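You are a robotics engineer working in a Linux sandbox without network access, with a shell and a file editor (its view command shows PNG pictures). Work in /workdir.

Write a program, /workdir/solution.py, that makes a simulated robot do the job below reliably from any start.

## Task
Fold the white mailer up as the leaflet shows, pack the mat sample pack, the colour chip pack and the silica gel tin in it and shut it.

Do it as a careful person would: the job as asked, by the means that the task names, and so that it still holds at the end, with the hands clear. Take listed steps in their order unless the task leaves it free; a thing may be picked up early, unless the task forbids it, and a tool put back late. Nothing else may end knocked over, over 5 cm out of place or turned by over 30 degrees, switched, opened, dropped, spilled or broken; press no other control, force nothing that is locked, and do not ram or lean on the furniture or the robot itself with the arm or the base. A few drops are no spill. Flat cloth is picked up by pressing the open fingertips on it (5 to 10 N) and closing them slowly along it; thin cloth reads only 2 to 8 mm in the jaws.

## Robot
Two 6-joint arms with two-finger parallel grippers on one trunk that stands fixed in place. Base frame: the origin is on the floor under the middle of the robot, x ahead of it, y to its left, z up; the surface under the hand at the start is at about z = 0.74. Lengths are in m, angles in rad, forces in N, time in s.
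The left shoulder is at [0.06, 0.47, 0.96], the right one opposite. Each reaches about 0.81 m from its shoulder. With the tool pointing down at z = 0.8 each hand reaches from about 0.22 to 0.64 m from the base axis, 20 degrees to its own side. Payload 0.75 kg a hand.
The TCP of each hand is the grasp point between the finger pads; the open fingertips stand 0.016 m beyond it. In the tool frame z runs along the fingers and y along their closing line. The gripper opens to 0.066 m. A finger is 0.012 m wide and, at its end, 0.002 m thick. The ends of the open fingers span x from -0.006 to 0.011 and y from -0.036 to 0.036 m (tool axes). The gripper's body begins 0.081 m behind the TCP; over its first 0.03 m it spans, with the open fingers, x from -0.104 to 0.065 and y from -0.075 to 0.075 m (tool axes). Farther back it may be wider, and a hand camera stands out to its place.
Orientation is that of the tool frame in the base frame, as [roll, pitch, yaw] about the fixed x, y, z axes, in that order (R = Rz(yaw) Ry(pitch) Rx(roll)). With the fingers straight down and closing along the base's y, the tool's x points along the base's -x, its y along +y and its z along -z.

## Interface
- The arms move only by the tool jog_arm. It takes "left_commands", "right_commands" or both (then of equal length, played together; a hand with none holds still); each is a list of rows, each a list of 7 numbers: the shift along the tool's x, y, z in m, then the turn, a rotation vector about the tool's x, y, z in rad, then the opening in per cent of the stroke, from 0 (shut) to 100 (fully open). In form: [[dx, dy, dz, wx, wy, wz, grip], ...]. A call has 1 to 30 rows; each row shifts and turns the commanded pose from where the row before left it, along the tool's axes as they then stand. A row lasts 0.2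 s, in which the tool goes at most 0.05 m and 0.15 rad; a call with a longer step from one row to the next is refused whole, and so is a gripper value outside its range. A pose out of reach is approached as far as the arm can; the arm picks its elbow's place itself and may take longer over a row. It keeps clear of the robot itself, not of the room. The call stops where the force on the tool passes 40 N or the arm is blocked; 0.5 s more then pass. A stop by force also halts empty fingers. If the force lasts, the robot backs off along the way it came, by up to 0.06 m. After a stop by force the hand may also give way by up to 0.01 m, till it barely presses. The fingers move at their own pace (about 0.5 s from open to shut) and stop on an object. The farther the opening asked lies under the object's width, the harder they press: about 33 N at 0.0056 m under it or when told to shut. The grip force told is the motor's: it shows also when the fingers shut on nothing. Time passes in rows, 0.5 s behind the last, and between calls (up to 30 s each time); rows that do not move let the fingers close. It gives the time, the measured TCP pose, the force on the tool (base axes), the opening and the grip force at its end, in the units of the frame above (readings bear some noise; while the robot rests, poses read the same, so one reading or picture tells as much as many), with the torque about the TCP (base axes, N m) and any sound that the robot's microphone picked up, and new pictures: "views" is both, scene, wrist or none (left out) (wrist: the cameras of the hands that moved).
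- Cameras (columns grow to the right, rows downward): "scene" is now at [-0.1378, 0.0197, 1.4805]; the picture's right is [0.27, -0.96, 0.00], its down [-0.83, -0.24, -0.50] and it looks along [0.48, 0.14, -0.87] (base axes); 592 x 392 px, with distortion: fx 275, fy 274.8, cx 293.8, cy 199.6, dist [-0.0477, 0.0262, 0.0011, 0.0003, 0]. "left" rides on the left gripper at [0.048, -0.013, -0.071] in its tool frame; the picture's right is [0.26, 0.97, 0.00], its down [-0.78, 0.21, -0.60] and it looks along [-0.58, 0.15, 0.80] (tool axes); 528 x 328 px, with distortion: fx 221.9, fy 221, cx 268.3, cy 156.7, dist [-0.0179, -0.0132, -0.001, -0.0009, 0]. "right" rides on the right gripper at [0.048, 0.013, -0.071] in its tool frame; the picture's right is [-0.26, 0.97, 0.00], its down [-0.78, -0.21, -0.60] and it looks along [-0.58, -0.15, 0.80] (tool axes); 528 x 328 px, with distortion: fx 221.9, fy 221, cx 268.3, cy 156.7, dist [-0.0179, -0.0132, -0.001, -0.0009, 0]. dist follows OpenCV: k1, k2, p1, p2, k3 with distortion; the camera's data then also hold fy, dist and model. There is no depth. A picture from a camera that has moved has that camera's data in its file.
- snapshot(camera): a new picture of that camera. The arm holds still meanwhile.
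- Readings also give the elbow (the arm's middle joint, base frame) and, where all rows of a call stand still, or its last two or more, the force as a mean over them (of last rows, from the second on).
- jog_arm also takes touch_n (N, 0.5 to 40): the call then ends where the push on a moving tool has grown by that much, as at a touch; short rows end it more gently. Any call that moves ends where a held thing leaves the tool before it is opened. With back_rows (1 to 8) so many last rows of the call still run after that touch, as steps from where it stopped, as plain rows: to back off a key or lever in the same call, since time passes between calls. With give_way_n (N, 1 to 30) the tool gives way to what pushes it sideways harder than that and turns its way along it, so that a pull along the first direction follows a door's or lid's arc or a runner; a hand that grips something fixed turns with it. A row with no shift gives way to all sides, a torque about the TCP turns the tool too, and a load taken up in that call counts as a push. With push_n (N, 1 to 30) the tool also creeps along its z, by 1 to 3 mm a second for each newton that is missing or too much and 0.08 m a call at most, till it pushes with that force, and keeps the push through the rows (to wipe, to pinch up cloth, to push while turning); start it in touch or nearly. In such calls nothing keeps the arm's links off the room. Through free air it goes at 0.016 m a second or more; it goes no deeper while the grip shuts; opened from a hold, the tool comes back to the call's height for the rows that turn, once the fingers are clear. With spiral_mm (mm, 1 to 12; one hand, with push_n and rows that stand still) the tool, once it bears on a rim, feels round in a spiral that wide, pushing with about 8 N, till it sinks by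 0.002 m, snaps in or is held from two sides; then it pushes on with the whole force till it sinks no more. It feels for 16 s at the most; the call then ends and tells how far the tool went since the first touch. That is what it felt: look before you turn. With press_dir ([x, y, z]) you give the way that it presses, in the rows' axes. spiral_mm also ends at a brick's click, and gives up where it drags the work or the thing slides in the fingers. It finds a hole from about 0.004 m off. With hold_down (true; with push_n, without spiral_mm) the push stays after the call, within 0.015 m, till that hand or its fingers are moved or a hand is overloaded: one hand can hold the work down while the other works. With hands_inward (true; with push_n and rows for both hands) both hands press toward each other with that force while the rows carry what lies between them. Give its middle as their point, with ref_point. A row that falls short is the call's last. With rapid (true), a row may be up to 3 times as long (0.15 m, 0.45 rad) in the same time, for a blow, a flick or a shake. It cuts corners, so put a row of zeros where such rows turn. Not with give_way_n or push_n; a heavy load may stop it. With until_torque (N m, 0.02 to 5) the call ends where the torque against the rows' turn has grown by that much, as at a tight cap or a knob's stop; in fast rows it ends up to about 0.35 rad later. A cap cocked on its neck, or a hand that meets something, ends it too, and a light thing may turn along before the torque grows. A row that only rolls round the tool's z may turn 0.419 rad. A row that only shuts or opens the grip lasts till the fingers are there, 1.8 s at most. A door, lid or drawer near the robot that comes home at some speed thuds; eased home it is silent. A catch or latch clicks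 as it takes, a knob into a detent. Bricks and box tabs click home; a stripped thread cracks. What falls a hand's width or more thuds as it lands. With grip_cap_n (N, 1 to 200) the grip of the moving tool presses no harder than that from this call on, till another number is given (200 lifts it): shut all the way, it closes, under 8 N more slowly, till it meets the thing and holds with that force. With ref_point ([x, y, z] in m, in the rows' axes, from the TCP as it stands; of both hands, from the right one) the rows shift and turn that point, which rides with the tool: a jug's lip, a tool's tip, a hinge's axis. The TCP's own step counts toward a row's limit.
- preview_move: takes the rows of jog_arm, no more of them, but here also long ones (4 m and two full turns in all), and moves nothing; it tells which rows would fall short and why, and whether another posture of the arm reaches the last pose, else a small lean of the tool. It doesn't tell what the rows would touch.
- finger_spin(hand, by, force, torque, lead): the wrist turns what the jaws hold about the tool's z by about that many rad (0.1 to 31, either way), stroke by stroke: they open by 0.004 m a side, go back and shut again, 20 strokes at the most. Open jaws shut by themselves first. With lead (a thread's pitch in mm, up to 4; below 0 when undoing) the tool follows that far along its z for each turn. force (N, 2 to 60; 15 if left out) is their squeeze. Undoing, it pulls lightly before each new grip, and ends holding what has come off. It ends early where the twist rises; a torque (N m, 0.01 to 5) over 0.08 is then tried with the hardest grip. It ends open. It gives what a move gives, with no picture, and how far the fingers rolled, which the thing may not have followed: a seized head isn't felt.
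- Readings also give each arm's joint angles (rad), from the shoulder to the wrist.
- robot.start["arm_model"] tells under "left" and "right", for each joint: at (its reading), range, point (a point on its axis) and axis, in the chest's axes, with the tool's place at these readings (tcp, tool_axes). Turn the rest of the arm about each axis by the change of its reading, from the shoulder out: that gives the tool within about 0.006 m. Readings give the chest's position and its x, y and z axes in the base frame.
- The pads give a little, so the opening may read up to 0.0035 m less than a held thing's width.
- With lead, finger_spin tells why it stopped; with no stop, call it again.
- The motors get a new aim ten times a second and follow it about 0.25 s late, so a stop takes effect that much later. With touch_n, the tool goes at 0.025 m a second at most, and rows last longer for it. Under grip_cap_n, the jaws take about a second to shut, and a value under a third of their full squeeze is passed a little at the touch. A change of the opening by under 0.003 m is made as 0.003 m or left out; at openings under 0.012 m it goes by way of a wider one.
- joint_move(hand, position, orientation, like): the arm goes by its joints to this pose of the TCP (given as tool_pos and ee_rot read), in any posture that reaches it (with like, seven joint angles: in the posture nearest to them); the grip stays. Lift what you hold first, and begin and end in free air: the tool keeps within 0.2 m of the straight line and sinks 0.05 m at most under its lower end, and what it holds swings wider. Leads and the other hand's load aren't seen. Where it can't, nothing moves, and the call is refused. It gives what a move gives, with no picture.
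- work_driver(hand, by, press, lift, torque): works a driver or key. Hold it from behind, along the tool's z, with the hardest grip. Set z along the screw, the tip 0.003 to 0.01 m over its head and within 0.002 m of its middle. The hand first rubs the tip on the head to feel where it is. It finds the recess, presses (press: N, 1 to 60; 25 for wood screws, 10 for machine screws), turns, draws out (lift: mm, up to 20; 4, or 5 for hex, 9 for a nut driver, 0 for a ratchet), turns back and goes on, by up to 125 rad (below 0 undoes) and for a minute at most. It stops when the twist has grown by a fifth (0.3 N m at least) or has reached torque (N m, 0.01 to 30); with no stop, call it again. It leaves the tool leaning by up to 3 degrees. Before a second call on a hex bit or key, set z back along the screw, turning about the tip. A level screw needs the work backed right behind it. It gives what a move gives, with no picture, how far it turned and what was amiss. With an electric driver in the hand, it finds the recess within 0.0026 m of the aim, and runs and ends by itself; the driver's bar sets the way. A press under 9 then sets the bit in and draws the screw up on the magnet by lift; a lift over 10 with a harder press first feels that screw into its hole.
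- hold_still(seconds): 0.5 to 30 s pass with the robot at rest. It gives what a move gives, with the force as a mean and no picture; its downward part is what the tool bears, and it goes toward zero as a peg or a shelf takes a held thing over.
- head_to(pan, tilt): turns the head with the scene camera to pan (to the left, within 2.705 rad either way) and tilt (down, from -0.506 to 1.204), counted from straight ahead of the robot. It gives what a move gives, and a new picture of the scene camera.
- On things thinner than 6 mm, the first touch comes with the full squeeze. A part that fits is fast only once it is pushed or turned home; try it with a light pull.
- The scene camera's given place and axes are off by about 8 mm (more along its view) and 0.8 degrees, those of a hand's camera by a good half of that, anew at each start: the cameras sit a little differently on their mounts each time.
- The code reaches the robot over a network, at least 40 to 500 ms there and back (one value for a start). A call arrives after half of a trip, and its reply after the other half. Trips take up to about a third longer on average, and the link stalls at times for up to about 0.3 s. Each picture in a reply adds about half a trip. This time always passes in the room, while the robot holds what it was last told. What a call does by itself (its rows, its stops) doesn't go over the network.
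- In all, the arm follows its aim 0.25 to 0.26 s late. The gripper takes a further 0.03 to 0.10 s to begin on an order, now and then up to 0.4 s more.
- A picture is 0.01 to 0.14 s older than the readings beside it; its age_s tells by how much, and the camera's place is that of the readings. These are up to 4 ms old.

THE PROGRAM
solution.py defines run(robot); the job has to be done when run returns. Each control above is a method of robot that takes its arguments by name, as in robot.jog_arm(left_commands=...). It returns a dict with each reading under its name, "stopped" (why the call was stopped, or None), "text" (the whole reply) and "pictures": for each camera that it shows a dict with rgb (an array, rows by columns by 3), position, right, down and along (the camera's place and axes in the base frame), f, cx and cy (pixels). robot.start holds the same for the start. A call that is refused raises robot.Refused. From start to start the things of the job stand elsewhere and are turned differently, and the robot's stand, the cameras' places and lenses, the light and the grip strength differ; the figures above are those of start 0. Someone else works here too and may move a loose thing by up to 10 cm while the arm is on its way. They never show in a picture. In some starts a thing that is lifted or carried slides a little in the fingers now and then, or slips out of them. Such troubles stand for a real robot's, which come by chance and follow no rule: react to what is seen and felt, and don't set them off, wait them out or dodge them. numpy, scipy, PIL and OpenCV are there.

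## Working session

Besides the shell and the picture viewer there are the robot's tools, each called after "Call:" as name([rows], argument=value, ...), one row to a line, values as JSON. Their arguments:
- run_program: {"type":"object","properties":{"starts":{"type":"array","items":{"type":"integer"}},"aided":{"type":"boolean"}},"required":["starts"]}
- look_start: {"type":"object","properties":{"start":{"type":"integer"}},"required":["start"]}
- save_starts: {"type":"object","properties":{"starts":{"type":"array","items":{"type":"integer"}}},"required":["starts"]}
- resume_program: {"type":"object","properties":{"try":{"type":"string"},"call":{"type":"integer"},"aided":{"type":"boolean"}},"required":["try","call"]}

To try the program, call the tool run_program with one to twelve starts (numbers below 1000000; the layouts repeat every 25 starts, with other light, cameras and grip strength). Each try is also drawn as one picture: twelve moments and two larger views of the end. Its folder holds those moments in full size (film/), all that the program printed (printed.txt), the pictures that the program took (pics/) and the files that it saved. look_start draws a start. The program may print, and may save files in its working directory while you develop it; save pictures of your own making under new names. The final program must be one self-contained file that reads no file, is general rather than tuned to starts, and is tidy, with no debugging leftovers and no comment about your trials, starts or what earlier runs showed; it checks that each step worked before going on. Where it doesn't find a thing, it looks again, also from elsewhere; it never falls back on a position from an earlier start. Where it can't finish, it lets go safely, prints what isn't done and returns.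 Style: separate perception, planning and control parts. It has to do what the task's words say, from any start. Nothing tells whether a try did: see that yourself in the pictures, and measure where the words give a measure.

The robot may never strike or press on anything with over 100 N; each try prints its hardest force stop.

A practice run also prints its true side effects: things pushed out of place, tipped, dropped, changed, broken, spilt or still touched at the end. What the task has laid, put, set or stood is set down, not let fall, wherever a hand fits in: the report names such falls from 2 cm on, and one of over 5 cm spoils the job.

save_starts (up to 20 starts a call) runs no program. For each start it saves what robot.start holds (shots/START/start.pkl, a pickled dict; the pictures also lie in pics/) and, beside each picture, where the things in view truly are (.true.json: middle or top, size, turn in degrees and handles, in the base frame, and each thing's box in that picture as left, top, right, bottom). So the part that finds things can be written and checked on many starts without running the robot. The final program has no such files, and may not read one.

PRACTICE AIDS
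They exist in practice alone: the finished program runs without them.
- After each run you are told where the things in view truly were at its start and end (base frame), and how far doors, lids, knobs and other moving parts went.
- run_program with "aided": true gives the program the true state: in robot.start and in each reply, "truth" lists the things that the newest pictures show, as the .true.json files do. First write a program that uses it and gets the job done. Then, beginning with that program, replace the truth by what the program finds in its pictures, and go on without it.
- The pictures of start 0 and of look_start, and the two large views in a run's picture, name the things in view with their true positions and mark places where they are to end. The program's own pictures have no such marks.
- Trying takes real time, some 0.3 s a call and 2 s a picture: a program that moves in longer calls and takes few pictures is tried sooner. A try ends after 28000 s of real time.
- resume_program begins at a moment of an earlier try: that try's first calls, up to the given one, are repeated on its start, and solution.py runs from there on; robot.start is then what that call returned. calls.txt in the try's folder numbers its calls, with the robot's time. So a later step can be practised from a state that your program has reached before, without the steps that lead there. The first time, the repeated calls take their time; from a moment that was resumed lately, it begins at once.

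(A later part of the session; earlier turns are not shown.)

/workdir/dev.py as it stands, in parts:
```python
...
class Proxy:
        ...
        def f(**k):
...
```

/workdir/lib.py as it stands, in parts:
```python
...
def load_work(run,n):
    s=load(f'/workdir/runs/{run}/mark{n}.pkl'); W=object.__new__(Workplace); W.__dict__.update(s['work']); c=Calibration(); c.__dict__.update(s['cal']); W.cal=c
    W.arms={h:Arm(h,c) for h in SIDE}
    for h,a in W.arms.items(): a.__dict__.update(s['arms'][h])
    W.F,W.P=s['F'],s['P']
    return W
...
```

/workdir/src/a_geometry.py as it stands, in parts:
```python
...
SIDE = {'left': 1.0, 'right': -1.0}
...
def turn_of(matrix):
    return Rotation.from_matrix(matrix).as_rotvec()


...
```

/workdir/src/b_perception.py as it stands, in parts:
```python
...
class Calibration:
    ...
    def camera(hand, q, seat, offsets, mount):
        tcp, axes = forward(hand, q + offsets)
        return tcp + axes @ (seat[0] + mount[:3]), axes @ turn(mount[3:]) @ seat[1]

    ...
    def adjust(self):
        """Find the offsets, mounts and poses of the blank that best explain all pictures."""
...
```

```bash
cd /workdir; sed -n '/^class Calibration/,$p' src/b_perception.py; cat t4.py; cat dev.py
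```

```text
class Calibration:
    """What the motors cannot tell: each joint's offset, and how each camera sits on its hand.

    It is learnt from series of pictures, during each of which the flat blank lies still.
    """

    OFFSET_DOUBT = np.array([12, 16, 14, 30, 25, 25]) * 1e-3

    def __init__(self):
        self.offsets = {hand: np.zeros(6) for hand in SIDE}
        self.mounts = {hand: np.zeros(6) for hand in SIDE}
        self.finger_fits = {hand: [] for hand in SIDE}
        self.blanks, self.series = [], []

    @staticmethod
    def camera(hand, q, seat, offsets, mount):
        tcp, axes = forward(hand, q + offsets)
        return tcp + axes @ (seat[0] + mount[:3]), axes @ turn(mount[3:]) @ seat[1]

    def view(self, hand, picture, q, seat, doubt=(1.2 * MM, 0.007)):
        return View(picture, *self.camera(hand, q, seat, self.offsets[hand], self.mounts[hand]), doubt)

    def begin_series(self, blank):
        self.blanks.append(blank)
        self.series.append([])

    def drop_series(self):
        del self.blanks[-1], self.series[-1]
        self.adjust()

    def add(self, hand, picture, q, seat, opening):
        """Take in a picture of the flat blank. Tells whether it was of use."""
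        view = self.view(hand, picture, q, seat, (15 * MM, 0.06))
        seen = find_mailer(view, self.blanks[-1], 0.13)[0]
        fit = Fit([view], seen, doubt=(1e-6, 1e-6), widths=(18, 12, 8, 5, 3, 3))
        if fit.agreeing < 70 or fit.share < 0.5:
            return False
        self.finger_fits[hand].append(fit_fingers(View(picture, *seat), opening))
        place, axes = view.pose(fit.nudges[0])
        spread = np.linalg.inv(fit.information[3:, 3:]) + np.diag(np.repeat([0.8 * MM, 0.003], 3) ** 2)
        weight = np.linalg.cholesky(np.linalg.inv(spread)).T
        self.series[-1].append((hand, q, seat, seen.axes.T @ (place - seen.origin), seen.axes.T @ axes,
                                weight @ np.kron(np.eye(2), seen.axes)))
        self.adjust()
        return True

    def adjust(self):
        """Find the offsets, mounts and poses of the blank that best explain all pictures."""
        def unpack(values):
            return (dict(zip(SIDE, values[:24].reshape(2, 2, 6))),
                    [blank.placed(*(change + [blank.x, blank.y, blank.yaw]))
                     for blank, change in zip(self.blanks, values[24:].reshape(-1, 3))])

        def residuals(values):
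            arms, blanks = unpack(values)
            errors = [values[24:] / 0.04]
            for hand, (offsets, mount) in arms.items():
                errors += [offsets / self.OFFSET_DOUBT, priors[hand][1] @ (mount - priors[hand][0])]
            for blank, sightings in zip(blanks, self.series):
                for hand, q, seat, seen_place, seen_axes, weight in sightings:
                    place, axes = self.camera(hand, q, seat, *arms[hand])
                    errors.append(weight @ np.r_[blank.axes.T @ (place - blank.origin) - seen_place,
                                                 turn_of(blank.axes.T @ axes @ seen_axes.T)])
            return np.concatenate(errors)

        priors = {}
        for hand, fits in self.finger_fits.items():
            fits = fits or [(np.zeros(6), np.diag(np.repeat([3.5 * MM, 0.006], 3) ** -2.0))]
            priors[hand] = (np.median([nudge for nudge, _ in fits], 0),
                            np.linalg.cholesky(np.mean([information for _, information in fits], 0)).T)
        start = np.concatenate([np.r_[self.offsets[hand], self.mounts[hand]] for hand in SIDE]
                               + [np.zeros(3 * len(self.blanks))])
        arms, self.blanks = unpack(least_squares(residuals, start, loss='soft_l1', f_scale=2.0, x_scale=0.01,
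                                                 max_nfev=8).x)
        for hand, (offsets, mount) in arms.items():
            self.offsets[hand], self.mounts[hand] = offsets, mount
from lib import *
np.set_printoptions(precision=1,suppress=True,linewidth=200)
def show(c):
    for h in SIDE: print(h,'off',c.offsets[h]*1000,'mount',c.mounts[h]*1000)
    for blank,S in zip(c.blanks,c.series):
        for hand,q,seat,sp,sa,w in S:
            p,a=c.camera(hand,q,seat,c.offsets[hand],c.mounts[hand])
            e=np.r_[blank.axes.T@(p-blank.origin)-sp,turn_of(blank.axes.T@a@sa.T)]
            print(' ',hand[0],q.round(1),e*1000,np.linalg.norm(w@e).round(1))
if __name__=='__main__':
    W=load_work('101_start18',109); c=W.cal; show(c)
    for h in SIDE: print(h,np.array([n*1000 for n,_ in c.finger_fits[h]]))
    for i in range(5): c.adjust()
    show(c)


# ---------------------------------------------------------------- development harness
import pickle, os, time, traceback
np.set_printoptions(precision=1, suppress=True, linewidth=220)
_f = open('log.txt', 'w'); RESUME=None; STOP=None; EXP=None; MAXFAIL=3; TRACE=(); ONLY=None; STEPS=999; DONE=[]
def log(*a): print(*a, file=_f, flush=True)
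TN={'front wall':'front','back wall':'back','lid':'lid','tuck flap':'tuck'}
for _w,_m in (('left','-'),('right','+')):
    for _a,_b in (('outer wall','outer'),('wall top','top'),('inner wall','inner'),('front ear','front ear'),('back ear','back ear'),('lid wing','wing')): TN[f'{_w} {_a}']=_b+_m
def short(k): return k.replace('front ear','FE').replace('back ear','BE').replace('outer','o').replace('inner','i').replace('top','t').replace('wing','w').replace('front','F').replace('back','B')
class Proxy:
    def __init__(s,robot,n=0): s.robot=robot; s.n=n; s.start=robot.start; s.Refused=robot.Refused; s.last=robot.start; s.F={}; s.P={}; s.said={}; s.step=''; s.note(robot.start)
    fresh=()
    def note(s,r):
        if r.get('truth'): s.fresh={TN.get(t['name'][13:]) for t in r['truth']}
        for t in r.get('truth') or []:
            if t['name'][13:] in TN and 'now' in t: s.F[TN[t['name'][13:]]]=t['now']
            elif t['name']=='white mailer' or t['name'] in PACK_SIZES:
                p=np.r_[np.array(t['centre'])*1000,t['yaw'],t['tilt']]; s.P[t['name']]=p; o=s.said.setdefault(t['name'],p)
                if np.abs(p-o)[:2].max()>7 and not (s.step.startswith(('slide','find')) if t['name']=='white mailer' else t['name'] in s.step and 'find' not in s.step and min(a.pose[0][2] for a in J.work.arms.values())<.762 or p[2]>760 or o[2]>760): log('   MOVED',s.n,t['name'][:6],o,'->',p)
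                if np.abs(p-o)[:2].max()>7: s.said[t['name']]=p
    quiet=False
    def __getattr__(s,name):
        def f(**k):
            try: r=getattr(s.robot,name)(**k)
            except s.Refused as e: s.n+=1; log('   refused',s.n,name,str(e)[:150]); raise
            s.n+=1; s.last=r; s.note(r)
            ex=[l[:170] for l in r['text'].split('\n') if l and not l.startswith(('clock','left_','right_','chest','head','left joints','right joints','stops so'))]
            if ex and name!='snapshot': log('   !',s.n,*ex)
            if name=='jog_arm' and not s.quiet and not SPLIT and any(t in s.step for t in TRACE):
                f_=sys._getframe(1)
                while f_.f_code.co_name in ('call','move','go','work','settle','bear_down','both'): f_=f_.f_back
                log('    .',s.n,f'{f_.f_code.co_name}:{f_.f_lineno}',*[err(h,r) for h in SIDE if h+'_commands' in k],*([s.P[n].astype(int) for n in PACK_SIZES if n in s.step and n in s.P] or [tru(ONLY)]))
            return r
        return f
import sys
def tru(only=None):
    P=J.work.hands.robot; b=P.P.get('white mailer'); return ('' if b is None else f"[{b[0]:.0f},{b[1]:.0f},{b[3]:.0f},t{b[4]:.0f}] ")+' '.join(sorted(f"{short(k)}{'=' if k in P.fresh or not only else '~'}{v:.0f}" for k,v in P.F.items() if abs(v)>2.5 and (only is None or k.startswith(only)) and not (k[-1] in '+-' and k[0]!='w' and (1 if k[-1]=='+' else -1) in J.work.locked)))
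def err(h,r=None):
    a=J.work.arms[h]
    if r: a.read(r)
    p,R=a.pose; A=(J.work.box or BENCH).axes; return f"{h[0]} e{np.round(A.T@(p-a.goal.tip)*1000).astype(int)} F{np.round(A.T@a.force).astype(int)} o{a.opening*1000:.1f} g{J.work.hands.robot.last.get(h+'_grasp_force')}".replace('  ',' ').replace('[ ','[')
def flat(o):
    if isinstance(o,Counter): return o
    if isinstance(o,dict): return {k:flat(v) for k,v in o.items()}
    if type(o) in (list,tuple): return type(o)(flat(v) for v in o)
    if type(o).__name__=='View': return ('VIEW',o.picture,o.place,o.axes,o.doubt)
    if type(o).__name__ in ('Goal','Mailer','Pack'): return ('OBJ',type(o).__name__,flat(o.__dict__))
    return o
def unflat(o):
    if isinstance(o,Counter): return o
    if isinstance(o,dict): return {k:unflat(v) for k,v in o.items()}
    if type(o) is tuple and len(o)==5 and isinstance(o[0],str) and o[0]=='VIEW': return View(*o[1:])
    if type(o) is tuple and len(o)==3 and isinstance(o[0],str) and o[0]=='OBJ':
        x=object.__new__(globals()[o[1]]); x.__dict__.update(unflat(o[2])); return x
    if type(o) in (list,tuple): return type(o)(unflat(v) for v in o)
    return o
def mark():
    W=J.work; P=W.hands.robot
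    pickle.dump(flat(dict(n=P.n,F=P.F,P=P.P,tries=J.tries,work={k:v for k,v in W.__dict__.items() if k not in('hands','arms')},cal=W.hands.calibration.__dict__,arms={h:{k:v for k,v in a.__dict__.items() if k!='calibration'} for h,a in W.arms.items()})),open(f'mark{P.n}.pkl','wb'))
def diff(b):
    P=J.work.hands.robot; t=P.P.get('white mailer')
    return ('' if t is None else f"d({b.x*1000-t[0]:.0f},{b.y*1000-t[1]:.0f},{np.degrees(wrap(b.yaw-np.radians(t[3]))):.0f}) ")+' '.join(f"{short(k)}:{v:.0f}" for k,v in b.folds.items() if (abs(P.F[k]-v)>4.5 and k[0]!='t' or abs(P.F[k]-v)>9 if k in P.F else abs(v)>2.5 and not P.F))
class Stop(Exception): pass
_attempt=Job.attempt
def attempt(s,name,step):
    P=s.work.hands.robot; P.step=name; n=P.n; t=time.time(); mark()
    DONE.append(name)
    if STOP and STOP in name or s.tries[name]>=MAXFAIL+3*name.startswith(('find the mailer','slide','start')) or s.work.lost and len(DONE)>1 and 'find the mailer' in DONE[-2]  or len(DONE)>STEPS: log('stop before',name,n); raise Stop
    def wrapped():
        try: step()
        except Trouble as e:
            tb=[f for f in traceback.extract_tb(e.__traceback__) if f.name not in('wrapped','go','move','check','call')]; log('   TROUBLE',P.n,str(e)[:120],*[f'{f.name}:{f.lineno}' for f in tb],*[err(h) for h in SIDE if s.work.arms[h].goal],tru()); raise
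    _attempt(s,name,wrapped); W=s.work
    x=''
    for k in PACK_SIZES:
        if k in name and k in P.P: x=f'true{P.P[k].astype(int)}'+(f' d({W.packs[k].x*1000-P.P[k][0]:.0f},{W.packs[k].y*1000-P.P[k][1]:.0f},{(np.degrees(W.packs[k].yaw)-P.P[k][3]+90)%180-90:.0f})' if k in W.packs else '')
    if 'calib' in name: x=f'foot {np.interp([-.08,0,.08],W.bounds[:,1],W.bounds[:,0])*1000} {[k[0] for k in W.packs]} {[len(q) for q in W.hands.calibration.series]}'
    log(f'{n} {name.replace("the ","")} {time.time()-t:.0f}s:',x,*([tru(),'|',diff(W.box) if W.box else '',*SH] if not x or 'calib' in name else [])); SH.clear()
Job.attempt=attempt
SH=[]; _track=track
def track(views,shapes,fixed):
    f=_track(views,shapes,fixed); P=J.work.hands.robot; SH.append(f'{f.agreeing}/{f.expected}')
    pickle.dump(flat(dict(views=views,shapes=shapes,fixed=fixed,F=P.F,P=P.P,step=P.step,got=f.mailer)),open(f'survey{P.n}.pkl','wb')); return f
PEEK=None; BOTH=True; SPLIT=(); _creep=Hands.creep
def creep(s,hand,*goals,**o):
    if sys._getframe(1).f_code.co_name in SPLIT and any(t in s.robot.step for t in TRACE):
        if PEEK: s.picture(PEEK)
        for g in goals:
            _creep(s,hand,g,**o); log('    -',s.robot.n,np.round(J.work.box.local(g.tip)).astype(int),err(hand),*([err(OTHER[hand])] if BOTH else []),tru(ONLY))
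    else: _creep(s,hand,*goals,**o)
Hands.creep=creep
_fib=find_in_box
def find_in_box(view,box,name,floor,under):
    p=_fib(view,box,name,floor,under); P=J.work.hands.robot; t=P.P.get(name)
    pickle.dump(flat(dict(view=view,box=box,name=name,floor=floor,P=P.P,under=list(under))),open(f'inbox{P.n}.pkl','wb'))
    log('   inbox',P.n,name[:5],p and (box.local(p.origin).astype(int),int(np.degrees(p.yaw-box.yaw))),'true',t is not None and (box.local(t[:3]*MM).astype(int),int((t[3]-np.degrees(box.yaw)+90)%180-90),t[4])); return p
def run(robot):
    global J
    t0=time.time(); P=Proxy(robot); J=Job(P); W=J.work
    if RESUME:
        opts=[unflat(pickle.load(open(f'/workdir/runs/{r}/mark{n}.pkl','rb'))) for r,n in (RESUME if isinstance(RESUME,list) else [RESUME])]
        s=min(opts,key=lambda s:sum(np.linalg.norm(s['arms'][h]['tcp']-W.arms[h].tcp) for h in SIDE if 'left_tool_pos' in robot.start)+1e-3*sum(np.abs(s['P'][k]-P.P[k]).sum() for k in P.P if k in s['P'])+1e-3*sum(abs(s['F'][k]-P.F[k]) for k in P.F if k in s['F'])); P.n=s['n']; P.F=s['F']|P.F; P.P=s['P']|P.P; W.__dict__.update(s['work']); W.packed=W.packed if isinstance(W.packed,dict) else {k:Pack(k,W.box.x,W.box.y,W.box.yaw) for k in W.packed}; W.hands.calibration.__dict__.update(s['cal']); J.tries=Counter({k:v for k,v in s['tries'].items() if k.startswith(('square','press','raise the front','raise the back'))})
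        for h,a in W.arms.items(): a.__dict__.update(s['arms'][h])
    try:
        log('END',EXP(W) if EXP else J.do()); W.park(); W.hands.wait(20); W.hands.picture('scene'); log('final',tru(),*[P.P.get(k) for k in PACK_SIZES])
    except Stop: pass
    except Exception: log(traceback.format_exc()[-900:])
    log('calls',P.n,'time',round(time.time()-t0),'cpu',round(time.process_time()))
```

```bash
cd /workdir; cat lib.py | head -60; cat > t5.py <<'E'
from lib import *
import time,copy
np.set_printoptions(precision=0,suppress=True,linewidth=200)
def res(c):
    out={h:[] for h in SIDE}
    for blank,S in zip(c.blanks,c.series):
        for hand,q,seat,sp,sa,w in S:
            p,a=c.camera(hand,q,seat,c.offsets[hand],c.mounts[hand])
            e=np.r_[blank.axes.T@(p-blank.origin)-sp,turn_of(blank.axes.T@a@sa.T)]
            out[hand].append(np.linalg.norm(w@e))
    return ' '.join(f'{h[0]} {np.median(v):.1f}/{max(v):.1f} {c.offsets[h]*1000}' for h,v in out.items())
import glob
for d in sorted(glob.glob('runs/101_*'))+sorted(glob.glob('runs/093_*')):
    r=d[5:]; n=max(int(f.split('mark')[1][:-4]) for f in glob.glob(d+'/mark*.pkl'))
    c=load_work(r,n).cal
    a=res(c); t=time.time()
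    for i in range(6): c.adjust()
    print(r,a,'\n     ->',res(c),round((time.time()-t)/6,1))
E
python t5.py
```

```text
import pickle,time,json,glob,sys
for _f in sorted(glob.glob('/workdir/src/[a-e]_*.py')): exec(compile(open(_f).read(),_f,'exec'))
np.set_printoptions(precision=1,suppress=True,linewidth=200)
def save(n,im): cv2.imwrite('/workdir/v/'+n+'.png',im[...,::-1])
def seat_of(r,h):
    P=np.array(r[h+'_tool_pos']);S=Rotation.from_euler('xyz',r[h+'_ee_rot']).as_matrix();c,R=given_pose(r['pictures'][h])
    return inverse(h,P,S),(S.T@(c-P),S.T@R)
def draw(view,m,nudge=None,sc=2):
    im=cv2.resize(view.rgb,None,fx=sc,fy=sc,interpolation=cv2.INTER_CUBIC); o=Outline(view,m,nudge); off,fo=seek_edges(view,o,2.5)
    for u,f,l,su in zip((o.pixels+.5)*sc-.5,fo&(np.abs(off)<1.2),o.line,o.sure): cv2.circle(im,(int(round(u[0])),int(round(u[1]))),1,((0,255,255) if l else (0,255,0)) if f else ((255,0,255) if l else (255,0,0)) if su else (0,0,255),-1)
    return im
TN={'front wall':'front','back wall':'back','lid':'lid','tuck flap':'tuck'}
for _w,_m in (('left','-'),('right','+')):
    for _a,_b in (('outer wall','outer'),('wall top','top'),('inner wall','inner'),('front ear','front ear'),('back ear','back ear'),('lid wing','wing')): TN[f'{_w} {_a}']=_b+_m
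def true_folds(T): return {TN[t['name'][13:]]:t['now'] for t in T or [] if t['name'][13:] in TN and 'now' in t}
def true_pose(T): return next(((*t['centre'][:2],np.radians(t['yaw'])) for t in T or [] if t['name']=='white mailer'),None)
exec(open('/workdir/hand.py').read())
def load_view(f):
    d=pickle.load(open(f,'rb')); v=View(d['picture'],d['place'],d['axes'],d['doubt']); b=d['box']; return v,Mailer(*b),d
def unflat(o):
    if isinstance(o,Counter): return o
    if isinstance(o,dict): return {k:unflat(v) for k,v in o.items()}
    if type(o) is tuple and len(o)==5 and isinstance(o[0],str) and o[0]=='VIEW': return View(*o[1:])
    if type(o) is tuple and len(o)==3 and isinstance(o[0],str) and o[0]=='OBJ':
        x=object.__new__(globals()[o[1]]); x.__dict__.update(unflat(o[2])); return x
    if type(o) in (list,tuple): return type(o)(unflat(v) for v in o)
    return o
def load(f): return unflat(pickle.load(open(f,'rb')))
def load_work(run,n):
    s=load(f'/workdir/runs/{run}/mark{n}.pkl'); W=object.__new__(Workplace); W.__dict__.update(s['work']); c=Calibration(); c.__dict__.update(s['cal']); W.cal=c
    W.arms={h:Arm(h,c) for h in SIDE}
    for h,a in W.arms.items(): a.__dict__.update(s['arms'][h])
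    W.F,W.P=s['F'],s['P']
    return W
def pic(f):
    j=json.load(open(f[:-4]+'.json')); j['rgb']=cv2.imread(f)[...,::-1].copy(); return j
def cl(h,g,box,others=(),skip=('base',)):
    pts=np.vstack([box.at(p.points,n) for n,p in PANELS.items() if n not in skip]+list(others))
    pts=pts[pts[:,2]>TABLE+.012]
    T=Travel(h,g.opening,pts); T.boxes=T.boxes[2:]
    return round(T.clearance(g.tip,g.axes,0)*1000)
101_start0 l 1.6/2.0 [-19.  -3.   8.  44.  14. -47.] r 1.4/2.6 [-21. -12.  15.  79. -12. -29.] 
     -> l 1.6/2.0 [-19.  -4.   9.  44.  14. -48.] r 1.4/2.6 [-20. -13.  17.  78. -12. -27.] 0.3
101_start10 l 1.2/2.0 [  1.   1.   3.  16. -24.  39.] r 1.2/1.9 [  2.   6.  -6. -12.   7.  21.] 
     -> l 1.2/2.0 [  2.   2.   2.  16. -24.  40.] r 1.1/2.0 [  1.   5.  -4. -13.   6.  21.] 0.3
101_start11 l 1.5/2.8 [-5.  4.  1. -2.  0. 13.] r 1.8/3.1 [ 12.  -1.   2.  -7. -23.  27.] 
     -> l 1.5/2.8 [-5.  4.  0. -2.  1. 13.] r 1.8/3.1 [ 12.  -2.   3.  -7. -23.  27.] 0.3
101_start14 l 1.7/2.2 [ 17.   4.  -5. -26. -20.  -6.] r 1.4/1.7 [ 27.   9. -12. -73.  -2.  -5.] 
     -> l 1.7/2.2 [ 17.   4.  -5. -26. -20.  -6.] r 1.4/1.7 [ 27.   9. -12. -73.  -2.  -5.] 0.2
101_start15 l 1.2/2.3 [  6.  -4.  10. -21.  -8.  15.] r 2.1/2.8 [ -7.   3.  -6.  28.  12. -13.] 
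     -> l 1.2/2.1 [  7.  -5.  11. -22.  -9.  17.] r 1.9/2.7 [ -7.  -0.  -0.  29.   9. -13.] 0.2
101_start17 l 2.2/2.4 [  3.   2.   5. -29.  36.  15.] r 1.1/1.8 [-8. -6.  8. 49.  4. 61.] 
     -> l 2.2/2.4 [  3.   2.   5. -29.  36.  15.] r 1.1/1.8 [-8. -6.  8. 49.  4. 61.] 0.2
101_start18 l 24.4/28.5 [-14. -10.  -0.  26.  -3.  22.] r 4.2/5.6 [-9.  1.  1. 13.  3.  9.] 
     -> l 1.6/4.1 [-30. -14.  17. 122. -46. -13.] r 1.4/2.5 [-20.  -9.  15.  31.  -0.  -3.] 0.5
101_start19 l 4.0/6.4 [-13.   0.   2.  40.  -4.  44.] r 3.8/5.1 [-12.  -2.   4.  30.   7.  10.] 
     -> l 1.6/2.1 [-7. -3.  7. 30. -6. 50.] r 1.3/2.5 [-12.  -8.  15.  35.   1.   4.] 0.4
093_start1 l 1.7/3.8 [  1.  -8.   8.  44. -15. -13.] r 1.5/2.3 [-12.  -7.  15.  21.  16. -14.] 
     -> l 1.9/3.7 [ -0.  -8.  10.  45. -16. -15.] r 1.3/2.1 [-12.  -5.  12.  22.  17. -15.] 0.2
093_start2 l 1.7/2.0 [  34.    7.    1. -100.   14.   53.] r 2.0/3.2 [-6.  4. -5. 40. 27. 14.] 
     -> l 1.8/2.3 [  36.    8.   -1. -101.   15.   57.] r 2.0/3.0 [-7.  2. -1. 42. 27. 10.] 0.3
093_start3 l 2.2/2.9 [ 24.  13.  -9. -60. -21.  51.] r 2.4/3.9 [  1.   2.  -2. -10.  -3.  35.] 
     -> l 2.2/3.0 [ 25.  13.  -9. -61. -21.  53.] r 2.3/3.8 [ 1.  2. -2. -9. -2. 31.] 0.3
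093_start6 l 1.5/2.6 [ -3.  12. -12.  -2. -35.  82.] r 2.0/3.7 [ -0.   4.  -7.   7. -40.  64.] 
     -> l 1.4/2.6 [ -0.  10.  -8.  -4. -37.  88.] r 1.9/3.4 [  1.  -0.   1.   7. -44.  64.] 0.3
093_start8 l 1.7/2.4 [ -1.  -4.   3.  36. -24.   6.] r 1.6/2.5 [ -0.  -3.  11. -23.  -1.   8.] 
     -> l 1.7/2.4 [ -1.  -4.   3.  36. -24.   6.] r 1.6/2.5 [ -0.  -3.  11. -23.  -1.   8.] 0.3
093_start9 l 1.8/2.6 [ 34.   7.  -3. -75.   3.   4.] r 1.7/3.8 [  4.   8.  -7. -14.  37.  34.] 
     -> l 1.9/2.8 [ 35.   9.  -5. -76.   4.   5.] r 1.7/3.3 [  3.   5.  -4. -14.  36.  33.] 0.3
```

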